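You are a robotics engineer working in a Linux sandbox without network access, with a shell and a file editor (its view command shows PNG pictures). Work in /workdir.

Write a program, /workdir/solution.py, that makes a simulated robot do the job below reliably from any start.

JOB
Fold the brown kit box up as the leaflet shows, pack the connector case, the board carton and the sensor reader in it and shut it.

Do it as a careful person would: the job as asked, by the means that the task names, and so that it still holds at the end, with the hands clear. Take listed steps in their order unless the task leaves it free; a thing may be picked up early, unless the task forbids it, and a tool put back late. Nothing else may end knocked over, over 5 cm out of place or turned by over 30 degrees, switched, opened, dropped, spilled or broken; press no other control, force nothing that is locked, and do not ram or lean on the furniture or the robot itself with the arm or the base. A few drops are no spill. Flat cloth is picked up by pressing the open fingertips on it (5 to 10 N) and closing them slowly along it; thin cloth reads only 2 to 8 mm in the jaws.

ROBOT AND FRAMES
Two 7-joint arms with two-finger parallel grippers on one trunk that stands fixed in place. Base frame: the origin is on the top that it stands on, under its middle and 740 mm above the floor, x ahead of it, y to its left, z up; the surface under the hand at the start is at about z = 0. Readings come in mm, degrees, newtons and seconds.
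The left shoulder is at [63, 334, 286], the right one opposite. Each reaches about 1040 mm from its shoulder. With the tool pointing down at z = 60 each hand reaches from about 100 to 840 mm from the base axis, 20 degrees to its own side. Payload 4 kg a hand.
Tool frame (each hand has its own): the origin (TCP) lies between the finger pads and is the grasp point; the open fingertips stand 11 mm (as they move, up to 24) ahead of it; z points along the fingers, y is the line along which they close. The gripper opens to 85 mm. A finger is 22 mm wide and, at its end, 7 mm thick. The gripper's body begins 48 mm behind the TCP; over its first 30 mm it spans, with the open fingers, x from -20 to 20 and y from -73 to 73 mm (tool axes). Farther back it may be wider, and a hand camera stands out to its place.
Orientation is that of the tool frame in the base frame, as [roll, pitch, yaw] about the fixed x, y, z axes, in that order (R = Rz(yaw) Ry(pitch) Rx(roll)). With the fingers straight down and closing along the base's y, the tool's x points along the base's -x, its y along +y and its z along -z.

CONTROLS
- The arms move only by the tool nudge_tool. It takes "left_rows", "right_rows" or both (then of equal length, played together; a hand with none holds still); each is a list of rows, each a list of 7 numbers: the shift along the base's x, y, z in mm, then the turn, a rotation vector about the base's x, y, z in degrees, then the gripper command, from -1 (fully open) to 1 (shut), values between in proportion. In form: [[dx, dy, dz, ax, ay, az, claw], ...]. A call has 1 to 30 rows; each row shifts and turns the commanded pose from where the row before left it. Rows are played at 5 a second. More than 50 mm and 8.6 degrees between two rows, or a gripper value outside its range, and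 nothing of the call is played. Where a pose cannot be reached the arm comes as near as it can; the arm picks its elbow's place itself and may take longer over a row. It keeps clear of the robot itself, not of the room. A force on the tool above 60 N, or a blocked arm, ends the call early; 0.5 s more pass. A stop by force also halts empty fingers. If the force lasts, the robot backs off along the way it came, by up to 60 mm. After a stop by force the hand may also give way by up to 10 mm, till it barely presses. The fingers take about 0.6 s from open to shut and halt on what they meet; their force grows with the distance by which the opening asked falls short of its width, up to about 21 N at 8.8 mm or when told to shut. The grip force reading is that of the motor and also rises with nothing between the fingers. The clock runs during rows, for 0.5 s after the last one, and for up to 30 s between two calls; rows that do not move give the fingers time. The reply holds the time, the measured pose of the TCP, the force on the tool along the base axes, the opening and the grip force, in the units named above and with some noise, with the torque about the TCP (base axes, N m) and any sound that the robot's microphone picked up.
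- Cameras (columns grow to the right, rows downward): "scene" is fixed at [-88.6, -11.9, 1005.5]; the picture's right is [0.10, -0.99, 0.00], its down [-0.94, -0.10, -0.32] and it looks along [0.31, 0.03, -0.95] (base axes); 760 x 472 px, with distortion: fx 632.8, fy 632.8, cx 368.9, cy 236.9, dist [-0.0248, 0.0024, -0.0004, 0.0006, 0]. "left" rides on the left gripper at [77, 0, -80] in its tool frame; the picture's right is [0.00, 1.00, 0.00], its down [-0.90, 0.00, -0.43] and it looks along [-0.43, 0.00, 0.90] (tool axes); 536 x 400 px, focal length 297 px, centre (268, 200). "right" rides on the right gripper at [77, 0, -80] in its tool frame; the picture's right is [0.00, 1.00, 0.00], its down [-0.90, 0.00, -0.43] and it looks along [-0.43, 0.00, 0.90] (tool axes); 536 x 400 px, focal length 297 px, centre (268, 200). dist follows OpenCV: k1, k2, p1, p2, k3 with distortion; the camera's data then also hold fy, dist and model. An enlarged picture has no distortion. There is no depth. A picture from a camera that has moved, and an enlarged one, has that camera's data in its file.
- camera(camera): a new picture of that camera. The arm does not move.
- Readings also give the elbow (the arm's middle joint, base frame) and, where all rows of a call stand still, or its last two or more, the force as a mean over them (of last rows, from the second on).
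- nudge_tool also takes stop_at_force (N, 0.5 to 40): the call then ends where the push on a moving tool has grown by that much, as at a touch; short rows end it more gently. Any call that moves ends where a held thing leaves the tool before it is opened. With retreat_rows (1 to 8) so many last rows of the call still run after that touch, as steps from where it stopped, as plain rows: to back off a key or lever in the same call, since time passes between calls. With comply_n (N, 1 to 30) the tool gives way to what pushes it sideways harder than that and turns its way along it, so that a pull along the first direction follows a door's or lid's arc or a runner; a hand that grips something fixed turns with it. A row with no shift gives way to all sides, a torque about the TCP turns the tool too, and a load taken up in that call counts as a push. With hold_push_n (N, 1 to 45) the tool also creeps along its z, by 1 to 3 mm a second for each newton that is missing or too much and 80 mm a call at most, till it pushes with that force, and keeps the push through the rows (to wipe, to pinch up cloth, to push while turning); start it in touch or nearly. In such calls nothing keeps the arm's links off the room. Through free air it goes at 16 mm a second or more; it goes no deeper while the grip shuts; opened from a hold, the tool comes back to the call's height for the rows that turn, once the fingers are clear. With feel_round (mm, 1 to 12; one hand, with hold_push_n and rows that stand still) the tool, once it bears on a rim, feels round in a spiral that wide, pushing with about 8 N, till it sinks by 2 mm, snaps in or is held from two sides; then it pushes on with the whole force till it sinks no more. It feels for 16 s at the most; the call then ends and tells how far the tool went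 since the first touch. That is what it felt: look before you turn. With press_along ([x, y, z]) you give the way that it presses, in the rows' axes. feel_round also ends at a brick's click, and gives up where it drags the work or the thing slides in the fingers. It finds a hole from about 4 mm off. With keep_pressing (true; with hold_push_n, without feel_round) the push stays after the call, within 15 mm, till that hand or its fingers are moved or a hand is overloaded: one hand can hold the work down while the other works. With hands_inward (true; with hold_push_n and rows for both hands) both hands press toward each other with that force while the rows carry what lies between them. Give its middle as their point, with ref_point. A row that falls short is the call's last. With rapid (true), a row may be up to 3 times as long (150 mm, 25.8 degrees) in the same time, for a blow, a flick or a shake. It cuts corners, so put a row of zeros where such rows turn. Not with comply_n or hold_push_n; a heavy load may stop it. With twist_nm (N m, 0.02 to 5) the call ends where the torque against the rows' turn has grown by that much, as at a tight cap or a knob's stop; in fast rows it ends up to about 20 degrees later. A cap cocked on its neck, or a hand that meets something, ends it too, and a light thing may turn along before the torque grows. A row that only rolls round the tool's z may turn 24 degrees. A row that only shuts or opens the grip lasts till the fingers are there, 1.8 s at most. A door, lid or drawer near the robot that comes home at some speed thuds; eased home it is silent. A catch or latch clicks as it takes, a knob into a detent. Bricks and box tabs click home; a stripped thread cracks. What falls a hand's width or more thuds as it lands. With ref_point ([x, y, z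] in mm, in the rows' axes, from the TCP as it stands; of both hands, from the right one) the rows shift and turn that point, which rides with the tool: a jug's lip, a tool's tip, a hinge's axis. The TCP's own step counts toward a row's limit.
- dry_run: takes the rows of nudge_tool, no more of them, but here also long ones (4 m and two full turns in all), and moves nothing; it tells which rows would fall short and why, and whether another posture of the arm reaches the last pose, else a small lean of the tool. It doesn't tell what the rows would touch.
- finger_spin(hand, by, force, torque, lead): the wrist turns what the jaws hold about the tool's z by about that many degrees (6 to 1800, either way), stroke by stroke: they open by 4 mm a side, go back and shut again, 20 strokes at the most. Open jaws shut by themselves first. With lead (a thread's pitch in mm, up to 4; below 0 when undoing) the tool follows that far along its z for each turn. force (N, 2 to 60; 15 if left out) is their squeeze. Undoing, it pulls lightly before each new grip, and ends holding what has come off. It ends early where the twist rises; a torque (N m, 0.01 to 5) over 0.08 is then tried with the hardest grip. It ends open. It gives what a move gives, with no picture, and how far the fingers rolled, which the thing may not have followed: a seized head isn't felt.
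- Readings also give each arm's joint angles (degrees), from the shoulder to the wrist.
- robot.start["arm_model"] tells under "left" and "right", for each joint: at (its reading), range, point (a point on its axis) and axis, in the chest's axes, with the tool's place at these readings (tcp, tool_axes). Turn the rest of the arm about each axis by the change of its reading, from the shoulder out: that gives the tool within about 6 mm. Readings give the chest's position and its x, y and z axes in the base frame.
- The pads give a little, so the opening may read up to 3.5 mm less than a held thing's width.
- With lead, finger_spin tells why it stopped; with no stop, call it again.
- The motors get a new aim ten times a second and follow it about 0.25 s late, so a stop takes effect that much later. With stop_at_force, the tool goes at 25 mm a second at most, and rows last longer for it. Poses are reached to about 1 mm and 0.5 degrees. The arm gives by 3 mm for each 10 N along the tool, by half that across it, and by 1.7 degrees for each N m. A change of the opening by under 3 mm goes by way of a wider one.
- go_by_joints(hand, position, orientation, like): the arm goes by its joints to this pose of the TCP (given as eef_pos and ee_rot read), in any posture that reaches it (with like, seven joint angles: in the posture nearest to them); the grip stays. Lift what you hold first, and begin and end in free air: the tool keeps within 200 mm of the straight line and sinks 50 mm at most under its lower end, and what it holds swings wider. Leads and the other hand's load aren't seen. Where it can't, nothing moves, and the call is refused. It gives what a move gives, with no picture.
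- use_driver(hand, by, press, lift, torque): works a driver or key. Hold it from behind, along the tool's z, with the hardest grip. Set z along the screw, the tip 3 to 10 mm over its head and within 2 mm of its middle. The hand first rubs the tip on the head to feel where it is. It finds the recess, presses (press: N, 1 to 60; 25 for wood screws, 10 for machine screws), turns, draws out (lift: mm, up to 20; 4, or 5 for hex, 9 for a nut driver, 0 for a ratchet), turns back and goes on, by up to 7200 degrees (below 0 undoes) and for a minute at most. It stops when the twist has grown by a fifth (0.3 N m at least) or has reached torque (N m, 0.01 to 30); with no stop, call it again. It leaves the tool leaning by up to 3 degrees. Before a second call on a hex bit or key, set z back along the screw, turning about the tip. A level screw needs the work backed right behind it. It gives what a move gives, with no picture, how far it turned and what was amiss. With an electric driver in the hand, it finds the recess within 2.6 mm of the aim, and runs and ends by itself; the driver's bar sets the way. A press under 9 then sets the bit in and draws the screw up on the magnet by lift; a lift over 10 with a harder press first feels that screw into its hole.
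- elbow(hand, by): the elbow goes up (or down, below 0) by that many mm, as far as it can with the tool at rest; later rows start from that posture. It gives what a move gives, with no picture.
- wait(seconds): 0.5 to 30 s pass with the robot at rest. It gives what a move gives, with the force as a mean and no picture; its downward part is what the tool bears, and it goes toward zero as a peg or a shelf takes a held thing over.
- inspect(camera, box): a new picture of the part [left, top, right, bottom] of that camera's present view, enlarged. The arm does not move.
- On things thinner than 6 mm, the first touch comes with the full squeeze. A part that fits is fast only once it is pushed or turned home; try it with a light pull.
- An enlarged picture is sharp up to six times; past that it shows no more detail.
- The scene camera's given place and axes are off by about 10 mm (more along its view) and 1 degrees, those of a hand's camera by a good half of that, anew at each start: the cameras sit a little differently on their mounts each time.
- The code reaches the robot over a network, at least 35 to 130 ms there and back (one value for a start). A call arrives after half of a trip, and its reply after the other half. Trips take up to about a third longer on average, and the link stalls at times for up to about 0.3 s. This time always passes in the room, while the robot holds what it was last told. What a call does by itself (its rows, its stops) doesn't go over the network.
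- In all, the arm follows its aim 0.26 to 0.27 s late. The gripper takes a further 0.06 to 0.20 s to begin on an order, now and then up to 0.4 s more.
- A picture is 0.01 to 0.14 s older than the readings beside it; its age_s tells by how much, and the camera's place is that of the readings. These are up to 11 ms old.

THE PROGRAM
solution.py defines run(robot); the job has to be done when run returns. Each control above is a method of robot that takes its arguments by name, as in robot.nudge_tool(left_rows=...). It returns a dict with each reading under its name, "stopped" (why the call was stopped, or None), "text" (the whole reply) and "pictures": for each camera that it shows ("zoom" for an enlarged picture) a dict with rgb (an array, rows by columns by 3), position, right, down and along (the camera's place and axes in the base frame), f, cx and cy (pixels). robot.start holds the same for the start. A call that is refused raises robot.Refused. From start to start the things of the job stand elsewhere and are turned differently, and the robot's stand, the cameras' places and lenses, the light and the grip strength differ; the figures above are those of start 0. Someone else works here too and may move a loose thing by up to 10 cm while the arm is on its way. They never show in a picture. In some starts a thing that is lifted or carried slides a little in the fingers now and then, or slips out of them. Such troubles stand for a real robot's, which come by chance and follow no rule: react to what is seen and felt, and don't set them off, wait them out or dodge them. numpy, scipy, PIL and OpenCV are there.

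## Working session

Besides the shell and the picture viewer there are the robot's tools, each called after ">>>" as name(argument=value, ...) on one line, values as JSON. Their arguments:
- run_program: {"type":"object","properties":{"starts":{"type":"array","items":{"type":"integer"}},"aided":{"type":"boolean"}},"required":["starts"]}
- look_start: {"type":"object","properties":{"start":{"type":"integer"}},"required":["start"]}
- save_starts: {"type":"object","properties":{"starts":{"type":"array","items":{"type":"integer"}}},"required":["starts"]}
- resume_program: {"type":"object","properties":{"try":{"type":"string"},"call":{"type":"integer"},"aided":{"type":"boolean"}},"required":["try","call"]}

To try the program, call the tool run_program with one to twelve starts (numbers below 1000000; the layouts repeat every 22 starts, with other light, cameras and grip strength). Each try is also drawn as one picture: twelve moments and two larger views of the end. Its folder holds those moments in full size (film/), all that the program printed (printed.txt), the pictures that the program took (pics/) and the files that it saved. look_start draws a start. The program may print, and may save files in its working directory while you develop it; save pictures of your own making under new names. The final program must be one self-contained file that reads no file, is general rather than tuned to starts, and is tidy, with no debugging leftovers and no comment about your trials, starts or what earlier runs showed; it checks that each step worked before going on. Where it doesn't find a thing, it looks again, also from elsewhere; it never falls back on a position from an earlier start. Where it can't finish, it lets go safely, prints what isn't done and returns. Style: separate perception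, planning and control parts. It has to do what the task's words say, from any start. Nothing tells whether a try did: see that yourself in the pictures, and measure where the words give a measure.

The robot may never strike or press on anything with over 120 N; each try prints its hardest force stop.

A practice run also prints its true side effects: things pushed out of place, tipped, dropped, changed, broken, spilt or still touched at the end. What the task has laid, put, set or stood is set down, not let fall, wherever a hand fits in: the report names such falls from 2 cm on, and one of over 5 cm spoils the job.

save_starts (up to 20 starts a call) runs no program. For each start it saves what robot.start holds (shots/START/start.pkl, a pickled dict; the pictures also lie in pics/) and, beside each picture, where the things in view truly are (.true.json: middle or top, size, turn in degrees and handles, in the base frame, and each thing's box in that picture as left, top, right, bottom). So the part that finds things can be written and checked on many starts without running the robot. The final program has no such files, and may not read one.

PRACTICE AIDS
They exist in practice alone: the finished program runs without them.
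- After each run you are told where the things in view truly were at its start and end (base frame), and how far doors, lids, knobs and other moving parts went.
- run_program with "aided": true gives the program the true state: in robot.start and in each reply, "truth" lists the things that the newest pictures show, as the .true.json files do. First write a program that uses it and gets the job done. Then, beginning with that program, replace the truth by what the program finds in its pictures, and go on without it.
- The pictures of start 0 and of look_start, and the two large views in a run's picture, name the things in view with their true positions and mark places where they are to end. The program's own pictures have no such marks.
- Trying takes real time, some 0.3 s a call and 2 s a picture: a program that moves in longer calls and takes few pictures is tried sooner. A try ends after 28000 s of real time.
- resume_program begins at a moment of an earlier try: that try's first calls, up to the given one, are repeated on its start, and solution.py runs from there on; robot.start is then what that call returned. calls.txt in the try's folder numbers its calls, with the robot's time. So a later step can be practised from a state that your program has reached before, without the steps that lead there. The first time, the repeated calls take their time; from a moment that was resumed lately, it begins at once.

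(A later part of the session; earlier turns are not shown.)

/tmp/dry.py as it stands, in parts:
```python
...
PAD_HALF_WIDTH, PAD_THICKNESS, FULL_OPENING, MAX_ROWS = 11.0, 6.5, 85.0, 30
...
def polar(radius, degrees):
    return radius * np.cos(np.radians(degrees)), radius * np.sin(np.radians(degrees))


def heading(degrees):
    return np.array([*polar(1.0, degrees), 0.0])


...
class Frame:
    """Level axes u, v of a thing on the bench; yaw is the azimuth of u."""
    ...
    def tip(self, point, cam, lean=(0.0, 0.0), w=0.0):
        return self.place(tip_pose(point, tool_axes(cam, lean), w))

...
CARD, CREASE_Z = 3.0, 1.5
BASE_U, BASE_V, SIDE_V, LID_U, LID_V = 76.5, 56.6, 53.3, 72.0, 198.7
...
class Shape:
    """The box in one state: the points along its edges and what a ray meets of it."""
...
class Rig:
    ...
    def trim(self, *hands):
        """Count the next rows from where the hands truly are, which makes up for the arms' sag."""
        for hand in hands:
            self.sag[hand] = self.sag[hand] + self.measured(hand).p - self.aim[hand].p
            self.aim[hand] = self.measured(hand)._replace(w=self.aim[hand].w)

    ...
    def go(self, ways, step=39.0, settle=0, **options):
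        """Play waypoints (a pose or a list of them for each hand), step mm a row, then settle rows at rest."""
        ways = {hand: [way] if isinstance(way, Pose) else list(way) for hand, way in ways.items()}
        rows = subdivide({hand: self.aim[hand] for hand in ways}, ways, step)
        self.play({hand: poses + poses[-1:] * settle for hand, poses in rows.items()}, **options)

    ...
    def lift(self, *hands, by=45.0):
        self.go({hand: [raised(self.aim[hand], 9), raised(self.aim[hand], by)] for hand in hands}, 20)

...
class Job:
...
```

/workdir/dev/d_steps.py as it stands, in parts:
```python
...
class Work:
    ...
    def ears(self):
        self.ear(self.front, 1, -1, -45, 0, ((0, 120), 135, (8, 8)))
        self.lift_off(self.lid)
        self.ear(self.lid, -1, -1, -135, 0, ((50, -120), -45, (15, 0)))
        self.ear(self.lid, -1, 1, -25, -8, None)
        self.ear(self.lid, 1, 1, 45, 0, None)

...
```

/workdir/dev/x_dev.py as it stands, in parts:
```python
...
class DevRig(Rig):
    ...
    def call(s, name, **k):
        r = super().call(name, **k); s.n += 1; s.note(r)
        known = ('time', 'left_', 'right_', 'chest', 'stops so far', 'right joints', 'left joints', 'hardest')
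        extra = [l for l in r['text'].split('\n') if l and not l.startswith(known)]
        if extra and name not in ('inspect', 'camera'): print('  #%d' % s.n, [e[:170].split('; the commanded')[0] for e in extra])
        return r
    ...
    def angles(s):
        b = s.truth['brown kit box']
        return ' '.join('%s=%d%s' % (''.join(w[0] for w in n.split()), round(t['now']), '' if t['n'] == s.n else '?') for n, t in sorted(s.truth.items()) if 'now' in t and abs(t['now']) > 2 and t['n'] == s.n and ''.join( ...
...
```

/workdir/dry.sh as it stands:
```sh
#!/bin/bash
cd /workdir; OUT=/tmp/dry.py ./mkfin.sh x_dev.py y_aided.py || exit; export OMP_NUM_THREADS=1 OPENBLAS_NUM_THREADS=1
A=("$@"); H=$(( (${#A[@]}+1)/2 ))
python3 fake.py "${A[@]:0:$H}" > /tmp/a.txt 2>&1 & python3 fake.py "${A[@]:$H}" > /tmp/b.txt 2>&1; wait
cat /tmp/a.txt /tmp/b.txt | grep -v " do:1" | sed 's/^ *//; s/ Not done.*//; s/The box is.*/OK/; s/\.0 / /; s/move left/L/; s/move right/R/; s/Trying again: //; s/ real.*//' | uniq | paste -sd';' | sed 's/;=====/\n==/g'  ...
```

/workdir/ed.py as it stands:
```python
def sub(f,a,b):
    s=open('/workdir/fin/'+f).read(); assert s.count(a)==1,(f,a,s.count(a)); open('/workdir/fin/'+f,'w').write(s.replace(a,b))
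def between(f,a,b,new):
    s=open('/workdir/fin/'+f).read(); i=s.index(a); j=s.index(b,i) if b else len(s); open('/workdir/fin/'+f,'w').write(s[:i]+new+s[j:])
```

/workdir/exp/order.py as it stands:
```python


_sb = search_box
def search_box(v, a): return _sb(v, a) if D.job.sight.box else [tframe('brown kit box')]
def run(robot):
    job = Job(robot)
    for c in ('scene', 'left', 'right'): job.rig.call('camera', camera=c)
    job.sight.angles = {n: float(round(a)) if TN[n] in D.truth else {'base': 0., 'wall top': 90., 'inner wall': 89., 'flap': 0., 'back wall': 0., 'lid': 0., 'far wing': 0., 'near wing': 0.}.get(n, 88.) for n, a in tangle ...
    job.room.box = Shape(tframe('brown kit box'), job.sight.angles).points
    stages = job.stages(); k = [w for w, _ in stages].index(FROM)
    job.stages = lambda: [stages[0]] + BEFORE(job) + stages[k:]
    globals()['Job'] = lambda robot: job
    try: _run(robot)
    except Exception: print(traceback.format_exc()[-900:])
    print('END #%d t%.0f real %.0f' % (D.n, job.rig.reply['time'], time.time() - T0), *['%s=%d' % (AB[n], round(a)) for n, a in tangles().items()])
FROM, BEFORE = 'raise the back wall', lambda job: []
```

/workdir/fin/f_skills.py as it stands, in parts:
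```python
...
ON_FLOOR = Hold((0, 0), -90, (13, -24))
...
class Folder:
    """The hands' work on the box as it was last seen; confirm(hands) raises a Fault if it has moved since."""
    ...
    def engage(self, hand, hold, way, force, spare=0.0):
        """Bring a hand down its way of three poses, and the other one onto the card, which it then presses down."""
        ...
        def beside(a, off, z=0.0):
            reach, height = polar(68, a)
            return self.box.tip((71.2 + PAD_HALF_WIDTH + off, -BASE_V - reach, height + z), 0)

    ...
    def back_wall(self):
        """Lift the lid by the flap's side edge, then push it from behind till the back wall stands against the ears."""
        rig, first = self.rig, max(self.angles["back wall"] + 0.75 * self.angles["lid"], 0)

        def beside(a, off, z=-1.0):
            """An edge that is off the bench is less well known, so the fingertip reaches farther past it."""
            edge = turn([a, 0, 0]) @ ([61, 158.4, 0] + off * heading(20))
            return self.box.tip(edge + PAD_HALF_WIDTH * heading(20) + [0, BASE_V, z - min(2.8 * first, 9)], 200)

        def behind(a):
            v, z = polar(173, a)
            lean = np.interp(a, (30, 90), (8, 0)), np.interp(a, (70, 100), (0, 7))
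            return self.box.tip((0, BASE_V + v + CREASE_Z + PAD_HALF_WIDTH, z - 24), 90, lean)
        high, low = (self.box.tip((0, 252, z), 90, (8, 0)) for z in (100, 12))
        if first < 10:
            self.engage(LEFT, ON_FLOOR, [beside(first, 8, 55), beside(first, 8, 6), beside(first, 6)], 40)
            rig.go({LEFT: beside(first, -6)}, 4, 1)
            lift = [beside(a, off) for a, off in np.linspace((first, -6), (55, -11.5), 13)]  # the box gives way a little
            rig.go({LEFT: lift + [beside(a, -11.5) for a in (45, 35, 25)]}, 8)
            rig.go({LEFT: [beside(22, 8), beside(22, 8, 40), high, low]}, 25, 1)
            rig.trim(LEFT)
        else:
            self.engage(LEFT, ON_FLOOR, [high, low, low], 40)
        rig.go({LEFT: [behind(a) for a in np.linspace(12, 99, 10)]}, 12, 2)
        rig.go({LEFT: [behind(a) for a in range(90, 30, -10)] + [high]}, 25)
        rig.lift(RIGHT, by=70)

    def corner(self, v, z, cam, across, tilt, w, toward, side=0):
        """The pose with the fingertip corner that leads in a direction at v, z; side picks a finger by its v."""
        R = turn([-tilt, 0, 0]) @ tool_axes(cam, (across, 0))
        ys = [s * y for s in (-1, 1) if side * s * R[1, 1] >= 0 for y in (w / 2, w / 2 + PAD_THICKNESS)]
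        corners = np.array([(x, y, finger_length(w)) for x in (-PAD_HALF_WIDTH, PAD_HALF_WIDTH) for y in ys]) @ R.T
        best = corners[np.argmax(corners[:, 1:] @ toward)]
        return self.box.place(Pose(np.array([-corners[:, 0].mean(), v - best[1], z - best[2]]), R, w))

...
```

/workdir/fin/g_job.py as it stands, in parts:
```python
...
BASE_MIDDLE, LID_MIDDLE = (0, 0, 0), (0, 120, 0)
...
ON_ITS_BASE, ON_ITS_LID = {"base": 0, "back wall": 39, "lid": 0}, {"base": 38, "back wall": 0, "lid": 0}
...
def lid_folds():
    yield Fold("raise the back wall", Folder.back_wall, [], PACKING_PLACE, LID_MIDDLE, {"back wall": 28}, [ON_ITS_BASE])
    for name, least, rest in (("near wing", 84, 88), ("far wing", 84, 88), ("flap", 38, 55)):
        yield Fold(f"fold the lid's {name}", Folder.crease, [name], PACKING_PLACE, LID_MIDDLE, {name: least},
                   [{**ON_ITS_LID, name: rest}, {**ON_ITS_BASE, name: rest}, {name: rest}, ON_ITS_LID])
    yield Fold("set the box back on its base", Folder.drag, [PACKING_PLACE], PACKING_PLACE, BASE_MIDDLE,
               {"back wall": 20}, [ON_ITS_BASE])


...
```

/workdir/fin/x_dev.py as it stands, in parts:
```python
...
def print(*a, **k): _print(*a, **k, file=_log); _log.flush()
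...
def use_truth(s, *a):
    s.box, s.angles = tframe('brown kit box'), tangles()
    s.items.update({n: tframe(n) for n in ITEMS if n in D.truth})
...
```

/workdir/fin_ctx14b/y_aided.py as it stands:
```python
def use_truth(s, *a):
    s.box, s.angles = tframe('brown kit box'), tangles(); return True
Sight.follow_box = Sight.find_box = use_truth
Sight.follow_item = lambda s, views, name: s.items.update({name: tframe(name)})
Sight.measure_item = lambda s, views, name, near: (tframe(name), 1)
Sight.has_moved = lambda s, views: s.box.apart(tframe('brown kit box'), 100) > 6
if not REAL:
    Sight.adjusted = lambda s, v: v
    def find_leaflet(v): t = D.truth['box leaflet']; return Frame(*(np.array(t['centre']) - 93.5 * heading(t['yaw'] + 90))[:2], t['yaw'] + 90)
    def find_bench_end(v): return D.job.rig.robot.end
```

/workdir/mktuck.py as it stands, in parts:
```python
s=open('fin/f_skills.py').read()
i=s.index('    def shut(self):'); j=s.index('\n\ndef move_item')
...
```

```bash
cd /workdir; cat > /tmp/e2.py <<'EOF'
import sys; sys.path.insert(0, '/workdir')
from ed import *
sub('f_skills.py', """            lift = [beside(a, off) for a, off in np.linspace((first, -6), (55, -11.5), 13)]  # the box gives way a little
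""", """            lift = [beside(a, off) for a, off in np.linspace((first, -6), (55, -11.5), 13)]  # the box gives way
""")
sub('f_skills.py', """        high, low = (self.box.tip((0, 252, z), 90, (8, 0)) for z in (100, 12))
""", """        turning, high, low = (self.box.tip((0, 252, z), cam, (8, 0)) for z, cam in ((100, -35), (100, 90), (12, 90)))
""")
sub('f_skills.py', "beside(22, 8, 40), high, low]", "beside(22, 8, 40), turning, high, low]")
EOF
python3 /tmp/e2.py; LAMP=8 W=1500 timeout 560 ./dry.sh 7 18
```

```text
===== 7;L -90 20 0 48.0 0 z18 n4 239 339 > 322 355;L 90 0 0 32.0 0 z18 n4 320 218 > 322 278;R 90 -14 0 28.0 15 z18 n4 242 -243 > 316 -212;R 0 9 0 66.0 15 z18 n4 316 -212 > 325 -245;L 90 0 0 32.0 0 z58 n7 322 278 > 198 -49;L -90 0 0 48.0 0 z58 n7 322 355 > 274 -49;R 0 9 0 66.0 15 z58 n4 325 -245 > 232 -46;lampJ shut shut:1688 8;OK;END #487 t893
== 18;L -90 27 0 32.0 0 z18 n4 254 303 > 240 285;R 0 9 0 66.0 15 z18 n4 286 -95 > 325 -245;L -90 0 0 48.0 0 z18 n4 348 370 > 322 355;L -90 14 0 32.0 0 z88 n7 240 285 > 198 -49;L -90 0 0 48.0 0 z58 n7 322 355 > 274 -49;R 0 9 0 66.0 15 z58 n4 325 -245 > 232 -46;lampJ shut shut:1688 8;OK;END #476 t871
```

```bash
cd /workdir
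./mkfin.sh x_dev.py y_log.py ../exp/order.py
```

```text
(no output)
```

>>> resume_program(try="095_start154", call=279, aided=true)

```text
start 154: the program ran to its end; ended at 997 s after 219 calls; force stops 0; side effects: none; picture: runs/102_start154/film.png
truly, at the start (base frame, mm): brown kit box middle [152.0, -25.0, 2.0], turned -60.0 degrees; connector case middle [272.0, 316.0, 9.0], turned -127.0 degrees; brown kit box inside top [154.0, -24.0, 3.0], turned -60.0 degrees; board carton middle [183.0, 201.0, 9.0], turned 22.0 degrees; sensor reader middle [236.0, -201.0, 9.0], turned -159.0 degrees; box leaflet middle [518.0, -38.0, 133.0], turned -89.0 degrees; brown kit box right lid wing middle [325.0, -24.0, 2.0], turned to 0.0 degrees (shut 90.0, open 0.0); brown kit box right back ear middle [266.0, -70.0, 2.0], turned to 0.0 degrees (shut 90.0, open 0.0); brown kit box lid flap middle [337.0, 82.0, 2.0], turned to 0.0 degrees (shut 90.0, open 0.0); brown kit box lid middle [280.0, 49.0, 2.0], turned to -0.0 degrees (shut 90.0, open 0.0); brown kit box back wall middle [218.0, 13.0, 2.0], turned to -0.0 degrees (shut 90.0, open 0.0); brown kit box right side middle [201.0, -108.0, 2.0], turned to 0.0 degrees (shut 90.0, open 0.0); brown kit box left lid wing middle [239.0, 124.0, 2.0], turned to 0.0 degrees (shut 90.0, open 0.0); brown kit box right front ear middle [134.0, -147.0, 2.0], turned to -0.0 degrees (shut 90.0, open 0.0); brown kit box left back ear middle [170.0, 96.0, 2.0], turned to 0.0 degrees (shut 90.0, open 0.0)
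truly, at the end (base frame, mm): brown kit box middle [240.0, -53.0, 2.0], turned 0.0 degrees; brown kit box inside top [240.0, -52.0, 3.0], turned 0.0 degrees; brown kit box wall top middle [239.0, -107.0, 41.0], turned to 89.4 degrees (shut 90.0, open 0.0); brown kit box lid flap middle [240.0, -99.0, 30.0], turned to 87.7 degrees (shut 90.0, open 0.0); brown kit box front wall middle [239.0, -110.0, 21.0], turned to 89.2 degrees (shut 90.0, open 0.0); brown kit box back wall middle [240.0, 4.0, 21.0], turned to 86.4 degrees (shut 90.0, open 0.0); brown kit box lid middle [240.0, -46.0, 43.0], turned to 91.0 degrees (shut 90.0, open 0.0); brown kit box right front ear middle [292.0, -107.0, 21.0], turned to 89.5 degrees (shut 90.0, open 0.0); brown kit box right back ear middle [295.0, 0.0, 21.0], turned to 89.2 degrees (shut 90.0, open 0.0); brown kit box left lid wing middle [167.0, -49.0, 29.0], turned to 87.3 degrees (shut 90.0, open 0.0); brown kit box right lid wing middle [313.0, -50.0, 29.0], turned to 86.8 degrees (shut 90.0, open 0.0); brown kit box right side middle [317.0, -54.0, 21.0], turned to 88.9 degrees (shut 90.0, open 0.0); brown kit box left side middle [163.0, -53.0, 21.0], turned to 88.9 degrees (shut 90.0, open 0.0); box leaflet middle [518.0, -38.0, 133.0], turned -89.0 degrees
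truly, parts that move: brown kit box right lid wing turns from 90 (shut) to 0 (open) degrees: 0 at the start, 0 to 162.6 on the way, 86.8 at the end; brown kit box right back ear turns from 90 (shut) to 0 (open) degrees: 0 at the start, 0 to 90.1 on the way, 89.2 at the end; brown kit box lid flap turns from 90 (shut) to 0 (open) degrees: 0 at the start, 0 to 112.1 on the way, 87.7 at the end; brown kit box lid turns from 90 (shut) to 0 (open) degrees: -0 at the start, -0 to 91 on the way, 91 at the end; brown kit box back wall turns from 90 (shut) to 0 (open) degrees: -0 at the start, -0.1 to 90.7 on the way, 86.4 at the end; brown kit box right side turns from 90 (shut) to 0 (open) degrees: 0 at the start, 0 to 89.2 on the way, 88.9 at the end; brown kit box left lid wing turns from 90 (shut) to 0 (open) degrees: 0 at the start, 0 to 165.5 on the way, 87.3 at the end; brown kit box right front ear turns from 90 (shut) to 0 (open) degrees: -0 at the start, -0 to 89.5 on the way, 89.5 at the end
```

```bash
cd /workdir; sed -n '/> back_wall/,/> pick_and/p' runs/102_start154/log.txt | grep -v ' J $' | grep -v 'attempt:' | cut -c1-140 | head -120; sed -n '/> shut/,$p' runs/102_start154/log.txt | grep -v ' J $' | cut -c1-130
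```

```text
> back_wall #19 t555 real 37
  #22 t572 engage:1393 l F0 0 0 w0 z55.0 r F0 0 -1 w0 z57.9 
  see still n141 s0.88 d1.5
  #25 t574 engage:1394 l F0 0 -1 w0 z6.2 r F0 0 0 w0 z12.9 
  see still n86 s0.83 d1.2
  #28 t576 engage:1400 l F0 0 2 w0 z-0.2 r F-5 -6 48 w0 z3.9 box=(241 -52 1 y0)
  #29 t577 engage:1401 l F0 -1 3 w0 z-0.2 r F-4 -6 40 w0 z4.0 
  #30 t579 back_wall:1644 l F8 4 2 w0 z-0.1 r F-4 -6 41 w0 z4.0 
  #31 t586 back_wall:1646 l F6 3 1 w0 z104.7 r F-4 -4 39 w0 z4.0 BW=20 L=30 F=2 box=(240 -51 1 y1)
  #32 t588 back_wall:1646 l F7 4 2 w0 z66.3 r F-6 -5 39 w0 z4.0 BW=8 L=24
  #33 t594 back_wall:1647 l F0 0 0 w0 z101.7 r F-5 -4 39 w0 z4.0 BW=9 L=12 F=1
  #34 t597 back_wall:1647 l F0 0 -1 w0 z11.5 r F-5 -4 39 w0 z4.0 box=(241 -50 1 y1)
  #35 t603 back_wall:1651 l F1 1 0 w0 z149.0 r F-4 -3 38 w0 z4.0 BW=62 L=50 F=2 fbe=87 nbe=87
  #36 t604 back_wall:1651 l F0 1 0 w0 z149.1 r F-4 -3 39 w0 z4.0 L=49
  #37 t608 back_wall:1652 l F0 0 0 w0 z102.1 r F-4 -3 38 w0 z4.0 BW=28 L=23 fbe=82 nbe=82
  #38 t609 back_wall:1653 r F0 1 0 w0 z63.1 box=(241 -50 2 y1)
  see LOST 2.1/-1.3 n158 s0.63 b 0/0 BW 0/27 L 0/23
  see box 0.4/0.0 n646 s0.75 b 0/0 BW 47/27 L -2/23
  see conn 0.6/-1.0 0.70 0.71
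  see boar 0.5/0.0 0.79 0.78
  see sens 0.6/1.0 0.64 0.64
> crease near wing #58 t667 real 154
  #61 t686 engage:1393 l F0 -1 0 w0 z101.4 r F-1 0 0 w0 z86.6 
  see still n70 s0.57 d1.6
  #64 t689 engage:1394 l F-1 -1 -1 w0 z7.1 r F0 0 0 w0 z10.8 b=34 BW=-9 L=18 fbe=81 box=(241 -39 39 y1 t34)
  #65 t690 engage:1400 l F0 0 0 w0 z0.5 r F-4 -2 20 w0 z3.6 b=43 BW=-18 F=1 box=(241 -32 52 y1 t43)
  #66 t692 engage:1401 r F-5 -4 30 w0 z3.4 fw=1
  #67 t693 crease:1444 l F-10 -1 3 w0 z0.5 r F-6 -5 31 w0 z3.4 
  #68 t694 crease:1444 l F-13 0 3 w0 z0.5 r F-5 -5 30 w0 z3.4 
  #69 t697 crease:1457 l F-1 0 2 w0 z0.2 r F-5 -5 30 w0 z3.4 nw=3
  #70 t699 crease:1459 l F-10 0 6 w0 z23.5 r F-5 -4 30 w0 z3.2 nw=54
  #71 t703 crease:1463 l F-1 1 2 w0 z10.3 r F-4 -4 29 w0 z3.2 nw=166 box=(241 -31 52 y1 t43)
  #72 t705 crease:1469 l F0 -1 0 w0 z22.6 r F-4 -4 30 w0 z3.2 nw=88
  #73 t707 crease:1470 l F1 0 0 w0 z68.8 r F-3 -5 29 w0 z3.3 nw=87
  #74 t709 crease:1471 r F0 1 0 w0 z81.1 b=0 BW=25 L=17 box=(241 -50 2 y1)
  see box 0.8/-0.1 n183 s0.83 b 0/0 BW 39/24 L 0/17 nw 100/87
  see conn 0.6/-2.0 0.71 0.71
  see boar 0.5/1.0 0.63 0.62
> crease far wing #80 t716 real 203
  #81 t722 engage:1393 l F0 1 0 w0 z100.9 r F0 0 0 w0 z64.1 
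  see still n58 s0.63 d0.5
  #84 t724 engage:1394 l F1 0 0 w0 z5.9 r F1 1 0 w0 z8.5 b=27 BW=-2 box=(241 -43 29 y1 t27)
  #85 t726 engage:1400 l F0 0 1 w0 z0.1 r F-4 -8 27 w0 z3.2 b=43 BW=-18 L=18 nbe=81 box=(241 -32 52 y1 t43)
  #86 t727 engage:1401 r F-4 -9 30 w0 z3.1 
  #87 t728 crease:1444 l F5 1 0 w0 z0.2 r F-4 -10 30 w0 z3.1 fw=0
  #88 t730 crease:1444 l F10 3 0 w0 z0.6 r F-2 -9 30 w0 z3.1 fw=1
  #89 t730 crease:1444 l F11 4 1 w0 z0.5 r F-4 -9 31 w0 z3.1 
  #90 t733 crease:1457 l F0 -1 0 w0 z0.6 r F-3 -8 29 w0 z3.1 fw=8 box=(241 -31 52 y1 t43)
  #91 t736 crease:1459 l F4 2 -1 w0 z24.0 r F-3 -8 29 w0 z3.1 fw=56
  #92 t739 crease:1463 l F2 -1 2 w0 z11.9 r F-2 -8 30 w0 z2.9 fw=163
  #93 t742 crease:1469 l F0 1 0 w0 z23.4 r F-3 -8 29 w0 z2.9 fw=87
  #94 t743 crease:1470 l F0 0 0 w0 z68.2 r F-3 -8 30 w0 z2.9 
  #95 t745 crease:1471 r F0 1 0 w0 z61.8 b=0 BW=24 box=(241 -49 2 y1)
  see box 0.4/-0.2 n200 s0.74 b 0/0 BW 37/23 L 0/17 fw 87/86
  see conn 0.7/1.0 0.58 0.58
> crease flap #101 t752 real 255
  #104 t774 engage:1393 l F0 0 -1 w0 z100.2 r F0 0 -1 w0 z57.2 
  see still n32 s0.64 d1.4
  #107 t776 engage:1394 l F0 0 0 w0 z6.5 r F0 0 0 w0 z8.2 b=24 BW=0 box=(241 -43 24 y1 t24)
  #108 t778 engage:1400 l F0 -1 0 w0 z0.3 r F0 -4 21 w0 z3.2 b=42 BW=-18 box=(241 -31 51 y1 t42)
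  #109 t780 engage:1401 r F-2 -7 31 w0 z3.1 
  #110 t781 crease:1444 l F3 18 4 w0 z0.2 r F-2 -6 31 w0 z3.1 
  #111 t784 crease:1457 l F0 0 1 w0 z0.3 r F-3 -6 31 w0 z3.1 F=5 box=(241 -32 51 y1 t42)
  #112 t786 crease:1459 l F-1 5 2 w0 z23.3 r F-2 -6 31 w0 z3.1 F=67
  #113 t788 crease:1463 l F0 4 -1 w0 z24.8 r F-2 -6 31 w0 z3.1 b=41 BW=-17 F=112 box=(241 -32 50 y1 t41)
  #114 t790 crease:1469 l F0 1 1 w0 z22.8 r F-2 -5 32 w0 z3.1 b=42 BW=-18 F=76 box=(241 -32 51 y1 t42)
  #115 t792 crease:1470 l F0 0 0 w0 z69.7 r F-2 -5 31 w0 z3.1 b=41 BW=-17 F=58 box=(241 -32 50 y1 t41)
  #116 t794 crease:1471 r F0 -1 0 w0 z55.2 b=0 BW=23 L=17 box=(241 -49 2 y1)
  see box 1.1/-0.5 n162 s0.76 b 0/0 BW 35/22 L 0/16 F 65/58
  see boar 0.5/1.0 0.69
> drag #119 t796 real 306
  #121 t806 drag:1616 l F0 0 1 w85 z198.9 
  #122 t808 drag:1617 r F0 1 0 w26 z55.3 
  see still n42 s0.47 d1.0
  #124 t810 drag:1618 r F0 0 0 w26 z19.9 
  #125 t811 drag:1620 r F0 0 0 w10 z23.0 WT=91 IW=90 box=(240 -49 2 y1)
  #126 t812 drag:1624 r F0 0 0 w10 z22.8 box=(240 -52 2 y0)
  #127 t814 drag:1625 r F0 1 0 w26 z23.6 WT=89
  #128 t815 drag:1626 r F0 0 -1 w26 z69.1 
  see box 0.2/0.3 n261 s0.81 b 0/0 BW 35/22 L 2/17
  see sens 1.5/0.0 0.61 0.60
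> pick_and_place connector case #136 t830 real 333
> shut #188 t946 real 430
  #191 t959 shut:1688 l F-1 0 0 w62 z100.6 r F0 0 0 w0 z63.7 
  see still n103 s0.60 d1.7
  #194 t961 shut:1689 l F-1 3 4 w63 z19.4 r F0 0 0 w0 z48.7 
  #195 t962 shut:1691 l F1 2 4 w63 z19.4 r F0 1 13 w0 z39.7 
  #196 t964 shut:1692 l F-1 2 4 w63 z19.4 r F-2 -1 26 w0 z39.3 
  #197 t968 shut:1693 l F0 1 1 w62 z70.0 r F-1 -2 25 w0 z39.2 BW=62 L=45 fbe=87 nbe=87 box=(240 -52 2 y0) conn=(199 -47 12 y-1)
  #198 t971 shut:1694 l F0 1 1 w62 z53.3 r F0 -2 25 w0 z39.3 BW=91 L=50 fbe=90 nbe=90
  #199 t972 shut:1697 r F0 -1 0 w0 z45.4 box=(240 -53 2 y0) boar=(274 -51 12 y-180)
  #200 t974 shut:1698 r F0 0 0 w0 z96.2 
  #201 t975 shut:1701 l F0 1 1 w62 z53.3 r F0 1 1 w0 z93.6 L=51 conn=(199 -48 12 y-1) boar=(274 -51 12 y180) sens=(232 -46 12 y180
  #202 t976 shut:1701 l F0 0 0 w62 z53.1 r F0 0 1 w0 z82.2 BW=90 L=55 F=74
  #203 t978 shut:1701 l F-1 1 0 w62 z51.6 r F1 -1 2 w0 z71.1 BW=88 L=62 F=88 fbe=89 nbe=89 sens=(231 -46 12 y180)
  #204 t979 shut:1701 l F-1 2 0 w62 z48.9 r F1 -2 2 w0 z62.0 BW=87 L=67 F=99
  #205 t980 shut:1701 l F1 3 1 w62 z46.4 r F-1 -3 1 w0 z51.5 BW=86 L=75 F=101 conn=(199 -47 12 y-1) sens=(232 -46 12 y180)
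  #206 t981 shut:1701 l F-1 2 1 w62 z44.4 r F1 -2 1 w0 z43.3 BW=85 L=80 boar=(274 -51 12 y-180) sens=(231 -46 12 y180)
  #207 t982 shut:1702 l F0 5 4 w62 z43.7 r F0 -4 0 w0 z42.9 BW=87
  #208 t984 shut:1703 l F0 3 3 w62 z43.5 r F1 0 0 w0 z43.0 F=93 boar=(274 -51 12 y180)
  #209 t985 shut:1704 l F0 0 3 w62 z39.6 L=87 F=91 fw=87 box=(240 -54 2 y0) conn=(198 -48 12 y-1) boar=(273 -52 12 y180) sens=(231
  #210 t986 shut:1707 l F-1 1 2 w62 z39.3 r F0 -1 0 w0 z58.6 BW=86 L=88 F=90
  #211 t988 shut:1708 r F-1 -3 18 w0 z43.1 L=91 F=88
  #212 t989 shut:1709 l F0 1 0 w62 z89.2 r F0 -4 19 w0 z43.1 box=(240 -53 2 y0)
  #213 t990 shut:1710 r F0 0 0 w0 z82.7 
  #214 t992 attempt:1816 l F-1 0 0 w62 z177.5 r F0 0 0 w0 z168.7 
  #217 t996 attempt:1816 l F0 1 0 w62 z162.5 r F0 0 0 w0 z154.9 
  see box 1.2/-0.3 n197 s0.93 BW 85/86 L 93/91 F 88/87
The box is folded, packed and shut.
END #219 t996 real 488 b=0 FW=89 WT=89 IW=90 BW=86 L=91 F=88 fs=89 fw=87 fbe=89 ffe=90 ns=89 nw=87 nbe=89 nfe=90
```

```bash
cd /workdir; cat > /tmp/e3.py <<'EOF'
import sys; sys.path.insert(0, '/workdir')
from ed import *
between('f_skills.py', '    def back_wall(self):', '    def corner(self', '''    def back_wall(self):
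        """Lift the lid by the flap's side edge, then push it from behind till the back wall stands against the ears.

        The finger keeps drawing outward along the card, since a thrust would fold the lid's crease instead.
        """
        rig, first = self.rig, max(self.angles["back wall"] + 0.75 * self.angles["lid"], 0)

        def beside(a, off, z=-1.0, radius=158.4):
            edge = np.array([61 + off, *polar(radius, a)]) + [0, BASE_V, z - min(2.8 * first, 9)]
            return self.box.tip(edge + PAD_HALF_WIDTH * heading(20), 200)

        def behind(a):
            v, z = polar(173, a)
            height = max(z - np.interp(a, (15, 70), (34, 20)), 8)
            lean = np.interp(a, (30, 90), (8, 0)), np.interp(a, (70, 100), (0, 7))
            return self.box.tip((0, BASE_V + v + CREASE_Z + PAD_HALF_WIDTH, height), 90, lean)
        turning, high, low = (self.box.tip((0, 252, z), cam, (8, 0)) for z, cam in ((100, -35), (100, 90), (10, 90)))
        if first < 10:
            self.engage(LEFT, ON_FLOOR, [beside(first, 9, 55), beside(first, 9, 6), beside(first, 7)], 40)
            rig.go({LEFT: beside(first, -6)}, 4, 1)
            rig.go({LEFT: [beside(*each) for each in np.linspace((first, -6, -1, 158.4), (58, -14, -1, 163), 13)]}, 8)
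            rig.go({LEFT: [beside(a, -13, -1, 162) for a in (50, 42, 34, 26)]}, 12)
            rig.go({LEFT: [beside(24, 8), beside(24, 8, 40), turning, high, low]}, 25, 1)
            rig.trim(LEFT)
        else:
            self.engage(LEFT, ON_FLOOR, [high, low, low], 40)
        rig.go({LEFT: [behind(a) for a in np.linspace(12, 99, 15)]}, 12, 2)
        rig.go({LEFT: [behind(a) for a in range(90, 30, -10)] + [high]}, 25)
        rig.lift(RIGHT, by=70)

''')
EOF
python3 /tmp/e3.py
cat > exp/lift.py <<'EOF'


def run(robot):
    k = int(open('/workdir/exp/var.json').read()); open('/workdir/exp/var.json', 'w').write(str(k + 1))
    job = Job(robot)
    for c in ('scene', 'left', 'right'): job.rig.call('camera', camera=c)
    use_truth(job.sight); job.room.bench_end = 410; job.room.leaflet = Frame(420, -38, 0)
    job.room.box = Shape(job.sight.box, job.sight.angles).points
    du, dv = [(0, 0), (2, 1.5), (-2, -1.5)][k % 3]; b = job.sight.box; print('variant', du, dv)
    f = Folder(job.rig, Frame(b.centre[0] + du, b.centre[1] + dv, b.yaw), job.sight.angles, lambda h: 0)
    if k % 3 == 0: globals()['MAX_ROWS'] = 6
    try: f.back_wall()
    except Exception: print(traceback.format_exc()[-600:])
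EOF
echo 0 > exp/var.json; ./mkfin.sh x_dev.py y_aided.py ../exp/lift.py
```

```text
(no output)
```

>>> resume_program(try="095_start154", call=279, aided=true)

```text
start 154: the program ran to its end; ended at 568 s after 34 calls; force stops 0; side effects: none; picture: runs/103_start154/film.png
truly, at the start (base frame, mm): brown kit box middle [152.0, -25.0, 2.0], turned -60.0 degrees; connector case middle [272.0, 316.0, 9.0], turned -127.0 degrees; brown kit box inside top [154.0, -24.0, 3.0], turned -60.0 degrees; board carton middle [183.0, 201.0, 9.0], turned 22.0 degrees; sensor reader middle [236.0, -201.0, 9.0], turned -159.0 degrees; box leaflet middle [518.0, -38.0, 133.0], turned -89.0 degrees; brown kit box right lid wing middle [325.0, -24.0, 2.0], turned to 0.0 degrees (shut 90.0, open 0.0); brown kit box right back ear middle [266.0, -70.0, 2.0], turned to 0.0 degrees (shut 90.0, open 0.0); brown kit box lid flap middle [337.0, 82.0, 2.0], turned to 0.0 degrees (shut 90.0, open 0.0); brown kit box lid middle [280.0, 49.0, 2.0], turned to -0.0 degrees (shut 90.0, open 0.0); brown kit box back wall middle [218.0, 13.0, 2.0], turned to -0.0 degrees (shut 90.0, open 0.0); brown kit box right side middle [201.0, -108.0, 2.0], turned to 0.0 degrees (shut 90.0, open 0.0); brown kit box left lid wing middle [239.0, 124.0, 2.0], turned to 0.0 degrees (shut 90.0, open 0.0); brown kit box right front ear middle [134.0, -147.0, 2.0], turned to -0.0 degrees (shut 90.0, open 0.0); brown kit box left back ear middle [170.0, 96.0, 2.0], turned to 0.0 degrees (shut 90.0, open 0.0)
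truly, at the end (base frame, mm): brown kit box middle [241.0, -51.0, 2.0], turned 2.0 degrees; connector case middle [322.0, 277.0, 9.0], turned -90.0 degrees; brown kit box inside top [240.0, -49.0, 3.0], turned 2.0 degrees; board carton middle [321.0, 355.0, 9.0], turned 90.0 degrees; brown kit box wall top middle [242.0, -104.0, 41.0], turned to 90.5 degrees (shut 90.0, open 0.0); brown kit box inner wall middle [242.0, -101.0, 21.0], turned to 88.5 degrees (shut 90.0, open 0.0); brown kit box front wall middle [242.0, -108.0, 21.0], turned to 89.2 degrees (shut 90.0, open 0.0); brown kit box lid flap middle [236.0, 120.0, 109.0], turned to 1.5 degrees (shut 90.0, open 0.0); brown kit box right front ear middle [295.0, -103.0, 21.0], turned to 89.5 degrees (shut 90.0, open 0.0); brown kit box right side middle [317.0, -49.0, 21.0], turned to 88.9 degrees (shut 90.0, open 0.0); brown kit box right back ear middle [294.0, 6.0, 21.0], turned to 84.5 degrees (shut 90.0, open 0.0); brown kit box left side middle [164.0, -53.0, 21.0], turned to 89.0 degrees (shut 90.0, open 0.0); brown kit box back wall middle [239.0, 20.0, 15.0], turned to 42.5 degrees (shut 90.0, open 0.0); brown kit box left back ear middle [184.0, 3.0, 21.0], turned to 84.5 degrees (shut 90.0, open 0.0); brown kit box lid middle [237.0, 72.0, 63.0], turned to 0.9 degrees (shut 90.0, open 0.0); brown kit box right lid wing middle [323.0, 76.0, 65.0], turned to 0.2 degrees (shut 90.0, open 0.0)
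truly, parts that move: brown kit box right lid wing turns from 90 (shut) to 0 (open) degrees: 0 at the start, 0 to 0.2 on the way, 0.2 at the end; brown kit box right back ear turns from 90 (shut) to 0 (open) degrees: 0 at the start, 0 to 90.1 on the way, 84.5 at the end; brown kit box lid flap turns from 90 (shut) to 0 (open) degrees: 0 at the start, -1.5 to 2 on the way, 1.5 at the end; brown kit box lid turns from 90 (shut) to 0 (open) degrees: -0 at the start, -0 to 14 on the way, 0.9 at the end; brown kit box back wall turns from 90 (shut) to 0 (open) degrees: -0 at the start, -0.1 to 90.7 on the way, 42.5 at the end; brown kit box right side turns from 90 (shut) to 0 (open) degrees: 0 at the start, 0 to 89.2 on the way, 88.9 at the end; brown kit box left lid wing turns from 90 (shut) to 0 (open) degrees: 0 at the start, 0 to 1 on the way, 1 at the end; brown kit box right front ear turns from 90 (shut) to 0 (open) degrees: -0 at the start, -0 to 89.5 on the way, 89.5 at the end
```

```bash
cd /workdir; cat runs/103_start154/log.txt | grep -v ' J $' | cut -c1-140
```

```text
variant 0 0
  #4 t512 engage:1393 J FW=89 WT=90 IW=88 fs=89 fbe=82 ffe=90 ns=89 nw=1 nbe=82 box=(241 -52 2 y0) conn=(322 277 9 y-90) boar=(321 355 9 y90
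  #6 t522 engage:1393 l F0 0 0 w0 z55.2 r F0 0 1 w0 z58.3 
  #7 t524 engage:1394 l F0 0 0 w0 z5.6 r F-1 0 0 w0 z12.3 
  #8 t525 engage:1400 l F0 0 0 w0 z1.0 r F-3 -2 44 w0 z3.9 box=(241 -52 1 y0)
  #9 t527 engage:1401 r F-2 -3 41 w0 z4.0 
  #10 t528 back_wall:1647 l F10 3 0 w0 z0.1 r F-2 -4 41 w0 z4.0 
  #11 t530 back_wall:1648 l F7 2 0 w0 z33.8 r F-4 -2 41 w0 z3.9 BW=8 F=-2 box=(241 -51 1 y0)
  #12 t532 back_wall:1648 l F7 1 0 w0 z71.4 r F-3 -1 41 w0 z3.9 BW=18 F=0 box=(240 -51 1 y1)
  #13 t534 back_wall:1648 l F7 2 0 w0 z107.0 r F-4 -1 41 w0 z3.9 BW=32 F=1
  #14 t536 back_wall:1648 l F7 3 3 w0 z134.7 r F-4 -1 40 w0 z3.9 BW=46 fbe=85 nbe=85 box=(240 -51 1 y2)
  #15 t536 back_wall:1648 l F8 3 2 w0 z138.5 r F-4 -1 41 w0 z3.9 BW=48
  #16 t538 back_wall:1649 l F3 2 1 w0 z91.6 r F-4 -2 41 w0 z3.9 BW=30 F=2 fbe=82 nbe=82 box=(239 -51 1 y2)
  #17 t539 back_wall:1649 l F5 2 0 w0 z70.8 r F-5 -1 41 w0 z3.9 BW=24
  #18 t541 back_wall:1650 l F-1 0 0 w0 z104.1 r F-5 0 41 w0 z3.9 BW=18 F=1
  #19 t543 back_wall:1650 l F0 0 0 w0 z103.1 r F-3 0 40 w0 z3.9 box=(240 -51 1 y2)
  #20 t545 back_wall:1650 l F-1 0 0 w0 z101.5 r F-4 -1 41 w0 z3.9 
  #21 t547 back_wall:1650 l F-1 -1 0 w0 z101.4 r F-4 0 40 w0 z3.9 
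  #22 t548 back_wall:1650 l F0 0 0 w0 z101.1 r F-4 -1 41 w0 z3.9 
  #23 t550 back_wall:1650 l F0 0 0 w0 z76.5 r F-3 -1 41 w0 z3.9 
  #24 t552 back_wall:1650 l F0 0 1 w0 z10.1 r F-4 -1 40 w0 z3.9 
  #25 t554 back_wall:1654 l F0 2 0 w0 z40.6 r F-4 -1 40 w0 z3.9 BW=24 L=2
  #26 t555 back_wall:1654 l F0 2 1 w0 z92.5 r F-4 0 40 w0 z3.9 BW=38 L=8 fbe=84 nbe=84
  #27 t557 back_wall:1654 l F-1 1 0 w0 z130.7 r F-4 -1 41 w0 z3.7 BW=54 L=11 F=2 fbe=86 nbe=86
  #28 t559 back_wall:1654 l F-1 1 0 w0 z150.5 r F-3 -2 40 w0 z3.7 BW=73 L=10 fbe=88 nbe=88
  #29 t561 back_wall:1654 l F-1 0 0 w0 z151.4 r F-3 -1 40 w0 z3.7 BW=91 L=14 fbe=90 nbe=90
  #30 t562 back_wall:1654 l F0 2 0 w0 z151.4 r F-3 -1 40 w0 z3.7 
  #31 t564 back_wall:1655 l F0 1 0 w0 z142.9 r F-4 -1 40 w0 z3.7 BW=67 L=5 fbe=87 nbe=87
  #32 t565 back_wall:1655 l F0 0 -1 w0 z83.4 r F-3 0 40 w0 z3.7 BW=42 L=1 fbe=84 nbe=85
  #33 t566 back_wall:1655 l F0 0 0 w0 z100.1 r F-3 0 40 w0 z3.7 box=(241 -51 1 y2)
  #34 t568 back_wall:1656 r F0 0 0 w0 z60.2 nbe=84 box=(241 -51 2 y2)
```

>>> resume_program(try="095_start154", call=279, aided=true)

```text
start 154: the program ran to its end; ended at 558 s after 18 calls; force stops 0; side effects: none; picture: runs/104_start154/film.png
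truly, at the start (base frame, mm): brown kit box middle [152.0, -25.0, 2.0], turned -60.0 degrees; connector case middle [272.0, 316.0, 9.0], turned -127.0 degrees; brown kit box inside top [154.0, -24.0, 3.0], turned -60.0 degrees; board carton middle [183.0, 201.0, 9.0], turned 22.0 degrees; sensor reader middle [236.0, -201.0, 9.0], turned -159.0 degrees; box leaflet middle [518.0, -38.0, 133.0], turned -89.0 degrees; brown kit box right lid wing middle [325.0, -24.0, 2.0], turned to 0.0 degrees (shut 90.0, open 0.0); brown kit box right back ear middle [266.0, -70.0, 2.0], turned to 0.0 degrees (shut 90.0, open 0.0); brown kit box lid flap middle [337.0, 82.0, 2.0], turned to 0.0 degrees (shut 90.0, open 0.0); brown kit box lid middle [280.0, 49.0, 2.0], turned to -0.0 degrees (shut 90.0, open 0.0); brown kit box back wall middle [218.0, 13.0, 2.0], turned to -0.0 degrees (shut 90.0, open 0.0); brown kit box right side middle [201.0, -108.0, 2.0], turned to 0.0 degrees (shut 90.0, open 0.0); brown kit box left lid wing middle [239.0, 124.0, 2.0], turned to 0.0 degrees (shut 90.0, open 0.0); brown kit box right front ear middle [134.0, -147.0, 2.0], turned to -0.0 degrees (shut 90.0, open 0.0); brown kit box left back ear middle [170.0, 96.0, 2.0], turned to 0.0 degrees (shut 90.0, open 0.0)
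truly, at the end (base frame, mm): brown kit box middle [241.0, -51.0, 2.0], turned 1.0 degrees; connector case middle [322.0, 277.0, 9.0], turned -90.0 degrees; brown kit box inside top [241.0, -49.0, 3.0], turned 1.0 degrees; board carton middle [321.0, 355.0, 9.0], turned 90.0 degrees; brown kit box wall top middle [242.0, -105.0, 41.0], turned to 90.5 degrees (shut 90.0, open 0.0); brown kit box inner wall middle [242.0, -101.0, 21.0], turned to 88.5 degrees (shut 90.0, open 0.0); brown kit box front wall middle [242.0, -108.0, 21.0], turned to 89.2 degrees (shut 90.0, open 0.0); brown kit box lid flap middle [238.0, 117.0, 112.0], turned to 1.5 degrees (shut 90.0, open 0.0); brown kit box right front ear middle [294.0, -104.0, 21.0], turned to 89.5 degrees (shut 90.0, open 0.0); brown kit box right side middle [318.0, -50.0, 21.0], turned to 88.9 degrees (shut 90.0, open 0.0); brown kit box right back ear middle [295.0, 5.0, 21.0], turned to 84.3 degrees (shut 90.0, open 0.0); brown kit box left side middle [164.0, -52.0, 21.0], turned to 89.0 degrees (shut 90.0, open 0.0); brown kit box back wall middle [240.0, 20.0, 15.0], turned to 41.5 degrees (shut 90.0, open 0.0); brown kit box left back ear middle [185.0, 3.0, 21.0], turned to 84.4 degrees (shut 90.0, open 0.0); brown kit box lid middle [239.0, 71.0, 64.0], turned to 3.8 degrees (shut 90.0, open 0.0); brown kit box right lid wing middle [325.0, 74.0, 66.0], turned to 0.2 degrees (shut 90.0, open 0.0)
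truly, parts that move: brown kit box right lid wing turns from 90 (shut) to 0 (open) degrees: 0 at the start, 0 to 0.2 on the way, 0.2 at the end; brown kit box right back ear turns from 90 (shut) to 0 (open) degrees: 0 at the start, 0 to 89.5 on the way, 84.3 at the end; brown kit box lid flap turns from 90 (shut) to 0 (open) degrees: 0 at the start, 0 to 3 on the way, 1.5 at the end; brown kit box lid turns from 90 (shut) to 0 (open) degrees: -0 at the start, -0 to 12.8 on the way, 3.8 at the end; brown kit box back wall turns from 90 (shut) to 0 (open) degrees: -0 at the start, -0.1 to 89.9 on the way, 41.5 at the end; brown kit box right side turns from 90 (shut) to 0 (open) degrees: 0 at the start, 0 to 89.2 on the way, 88.9 at the end; brown kit box left lid wing turns from 90 (shut) to 0 (open) degrees: 0 at the start, 0 to 1 on the way, 1 at the end; brown kit box right front ear turns from 90 (shut) to 0 (open) degrees: -0 at the start, -0 to 89.5 on the way, 89.5 at the end
```

>>> resume_program(try="095_start154", call=279, aided=true)

```text
start 154: the program ran to its end; ended at 559 s after 18 calls; force stops 0; side effects: none; picture: runs/105_start154/film.png
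truly, at the start (base frame, mm): brown kit box middle [152.0, -25.0, 2.0], turned -60.0 degrees; connector case middle [272.0, 316.0, 9.0], turned -127.0 degrees; brown kit box inside top [154.0, -24.0, 3.0], turned -60.0 degrees; board carton middle [183.0, 201.0, 9.0], turned 22.0 degrees; sensor reader middle [236.0, -201.0, 9.0], turned -159.0 degrees; box leaflet middle [518.0, -38.0, 133.0], turned -89.0 degrees; brown kit box right lid wing middle [325.0, -24.0, 2.0], turned to 0.0 degrees (shut 90.0, open 0.0); brown kit box right back ear middle [266.0, -70.0, 2.0], turned to 0.0 degrees (shut 90.0, open 0.0); brown kit box lid flap middle [337.0, 82.0, 2.0], turned to 0.0 degrees (shut 90.0, open 0.0); brown kit box lid middle [280.0, 49.0, 2.0], turned to -0.0 degrees (shut 90.0, open 0.0); brown kit box back wall middle [218.0, 13.0, 2.0], turned to -0.0 degrees (shut 90.0, open 0.0); brown kit box right side middle [201.0, -108.0, 2.0], turned to 0.0 degrees (shut 90.0, open 0.0); brown kit box left lid wing middle [239.0, 124.0, 2.0], turned to 0.0 degrees (shut 90.0, open 0.0); brown kit box right front ear middle [134.0, -147.0, 2.0], turned to -0.0 degrees (shut 90.0, open 0.0); brown kit box left back ear middle [170.0, 96.0, 2.0], turned to 0.0 degrees (shut 90.0, open 0.0)
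truly, at the end (base frame, mm): brown kit box middle [240.0, -51.0, 2.0], turned 2.0 degrees; connector case middle [322.0, 277.0, 9.0], turned -90.0 degrees; brown kit box inside top [240.0, -49.0, 3.0], turned 2.0 degrees; board carton middle [321.0, 355.0, 9.0], turned 90.0 degrees; brown kit box wall top middle [242.0, -104.0, 41.0], turned to 90.5 degrees (shut 90.0, open 0.0); brown kit box inner wall middle [242.0, -100.0, 21.0], turned to 88.5 degrees (shut 90.0, open 0.0); brown kit box front wall middle [242.0, -107.0, 21.0], turned to 89.2 degrees (shut 90.0, open 0.0); brown kit box lid flap middle [234.0, 120.0, 109.0], turned to 1.5 degrees (shut 90.0, open 0.0); brown kit box right front ear middle [295.0, -102.0, 21.0], turned to 89.5 degrees (shut 90.0, open 0.0); brown kit box right side middle [317.0, -48.0, 21.0], turned to 88.9 degrees (shut 90.0, open 0.0); brown kit box left side middle [163.0, -53.0, 21.0], turned to 89.0 degrees (shut 90.0, open 0.0); brown kit box right back ear middle [293.0, 7.0, 21.0], turned to 84.5 degrees (shut 90.0, open 0.0); brown kit box back wall middle [237.0, 20.0, 15.0], turned to 42.5 degrees (shut 90.0, open 0.0); brown kit box left back ear middle [183.0, 3.0, 21.0], turned to 84.6 degrees (shut 90.0, open 0.0); brown kit box lid middle [235.0, 72.0, 63.0], turned to 0.9 degrees (shut 90.0, open 0.0); brown kit box right lid wing middle [321.0, 77.0, 65.0], turned to 0.2 degrees (shut 90.0, open 0.0)
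truly, parts that move: brown kit box right lid wing turns from 90 (shut) to 0 (open) degrees: 0 at the start, 0 to 0.2 on the way, 0.2 at the end; brown kit box right back ear turns from 90 (shut) to 0 (open) degrees: 0 at the start, 0 to 90.1 on the way, 84.5 at the end; brown kit box lid flap turns from 90 (shut) to 0 (open) degrees: 0 at the start, -0.1 to 2.4 on the way, 1.5 at the end; brown kit box lid turns from 90 (shut) to 0 (open) degrees: -0 at the start, -0 to 13.2 on the way, 0.9 at the end; brown kit box back wall turns from 90 (shut) to 0 (open) degrees: -0 at the start, -0.1 to 90.7 on the way, 42.5 at the end; brown kit box right side turns from 90 (shut) to 0 (open) degrees: 0 at the start, 0 to 89.2 on the way, 88.9 at the end; brown kit box left lid wing turns from 90 (shut) to 0 (open) degrees: 0 at the start, 0 to 1 on the way, 1 at the end; brown kit box right front ear turns from 90 (shut) to 0 (open) degrees: -0 at the start, -0 to 89.5 on the way, 89.5 at the end
```

```bash
cd /workdir; cat runs/10[45]_start154/log.txt | grep -v ' J ' | cut -c1-140
```

```text
variant 2 1.5
  #6 t522 engage:1393 l F0 0 1 w0 z54.9 r F0 0 0 w0 z58.1 
  #7 t524 engage:1394 l F0 0 -1 w0 z5.8 r F0 0 0 w0 z12.7 
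  #8 t525 engage:1400 l F0 0 0 w0 z0.3 r F-3 -2 42 w0 z4.1 box=(241 -52 1 y0)
  #9 t527 engage:1401 r F-3 -1 38 w0 z4.2 
  #10 t528 back_wall:1647 l F7 0 1 w0 z0.0 r F-3 -2 40 w0 z4.2 
  #11 t534 back_wall:1648 l F9 3 2 w0 z139.1 r F-5 -1 40 w0 z3.7 BW=46 F=1 fbe=85 nbe=85 box=(240 -51 1 y1)
  #12 t536 back_wall:1649 l F6 1 1 w0 z71.6 r F-4 0 41 w0 z3.7 BW=22 F=3 fbe=82 nbe=82
  #13 t543 back_wall:1650 l F0 -1 0 w0 z99.8 r F-4 -1 41 w0 z3.7 BW=17 L=3 F=1
  #14 t546 back_wall:1650 l F0 0 0 w0 z7.7 r F-4 -1 40 w0 z3.7 
  #15 t552 back_wall:1654 l F1 1 0 w0 z153.5 r F-3 0 40 w0 z3.7 BW=90 L=13 F=2 fbe=90 nbe=90 box=(241 -51 1 y1)
  #16 t553 back_wall:1654 l F0 2 -1 w0 z153.5 r F-4 0 40 w0 z3.7 
  #17 t557 back_wall:1655 l F1 -1 0 w0 z101.9 r F-3 -2 41 w0 z3.8 BW=42 L=4 fbe=84 nbe=84
  #18 t558 back_wall:1656 r F0 -1 0 w0 z60.2 box=(241 -51 2 y1)
variant -2 -1.5
  #6 t522 engage:1393 l F0 0 0 w0 z55.1 r F-1 0 1 w0 z58.2 
  #7 t524 engage:1394 l F0 0 0 w0 z5.8 r F0 0 0 w0 z12.3 
  #8 t525 engage:1400 l F0 -1 -1 w0 z0.7 r F-2 -2 43 w0 z3.8 box=(241 -52 1 y0)
  #9 t527 engage:1401 r F-2 -2 41 w0 z3.9 
  #10 t528 back_wall:1647 l F11 2 1 w0 z0.0 r F-3 -2 40 w0 z3.9 
  #11 t534 back_wall:1648 l F11 3 2 w0 z138.7 r F-5 0 40 w0 z3.9 BW=49 fbe=85 nbe=86 box=(239 -51 1 y2)
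  #12 t536 back_wall:1649 l F5 1 1 w0 z71.2 r F-4 0 40 w0 z3.9 BW=24 F=2 fbe=82 nbe=82
  #13 t543 back_wall:1650 l F0 -1 0 w0 z100.3 r F-4 0 40 w0 z3.9 BW=18 F=1
  #14 t546 back_wall:1650 l F0 0 0 w0 z7.5 r F-4 0 40 w0 z3.9 
  #15 t552 back_wall:1654 l F-2 1 0 w0 z153.8 r F-4 -1 39 w0 z3.9 BW=91 L=13 F=2 fbe=90 nbe=90 box=(240 -51 1 y2)
  #16 t553 back_wall:1654 l F1 0 0 w0 z153.8 r F-4 0 41 w0 z3.9 
  #17 t557 back_wall:1655 l F0 0 1 w0 z101.6 r F-4 0 40 w0 z4.0 BW=42 L=1 fbe=84 nbe=85
  #18 t559 back_wall:1656 r F0 -1 1 w0 z60.6 box=(240 -51 2 y2)
```

```bash
cd /workdir; cat > /tmp/e4.py <<'EOF'
import sys; sys.path.insert(0, '/workdir')
from ed import *
sub('g_job.py', """PACKING_PLACE, LID_MIDDLE, {"back wall": 28}, [ON_ITS_BASE])
""", """PACKING_PLACE, LID_MIDDLE, {"back wall": 28},
               [ON_ITS_BASE, {"back wall": 27, "lid": 22}])
""")
EOF
python3 /tmp/e4.py; ./mkfin.sh; awk 'length>120' solution.py; mkdir -p fin_ctx16a; cp fin/*.py fin_ctx16a/; ./mkfin.sh x_dev.py y_log.py; df -h /workdir | tail -1
```

```text
/dev/vda        252G  4.7G   77G   6% /
```

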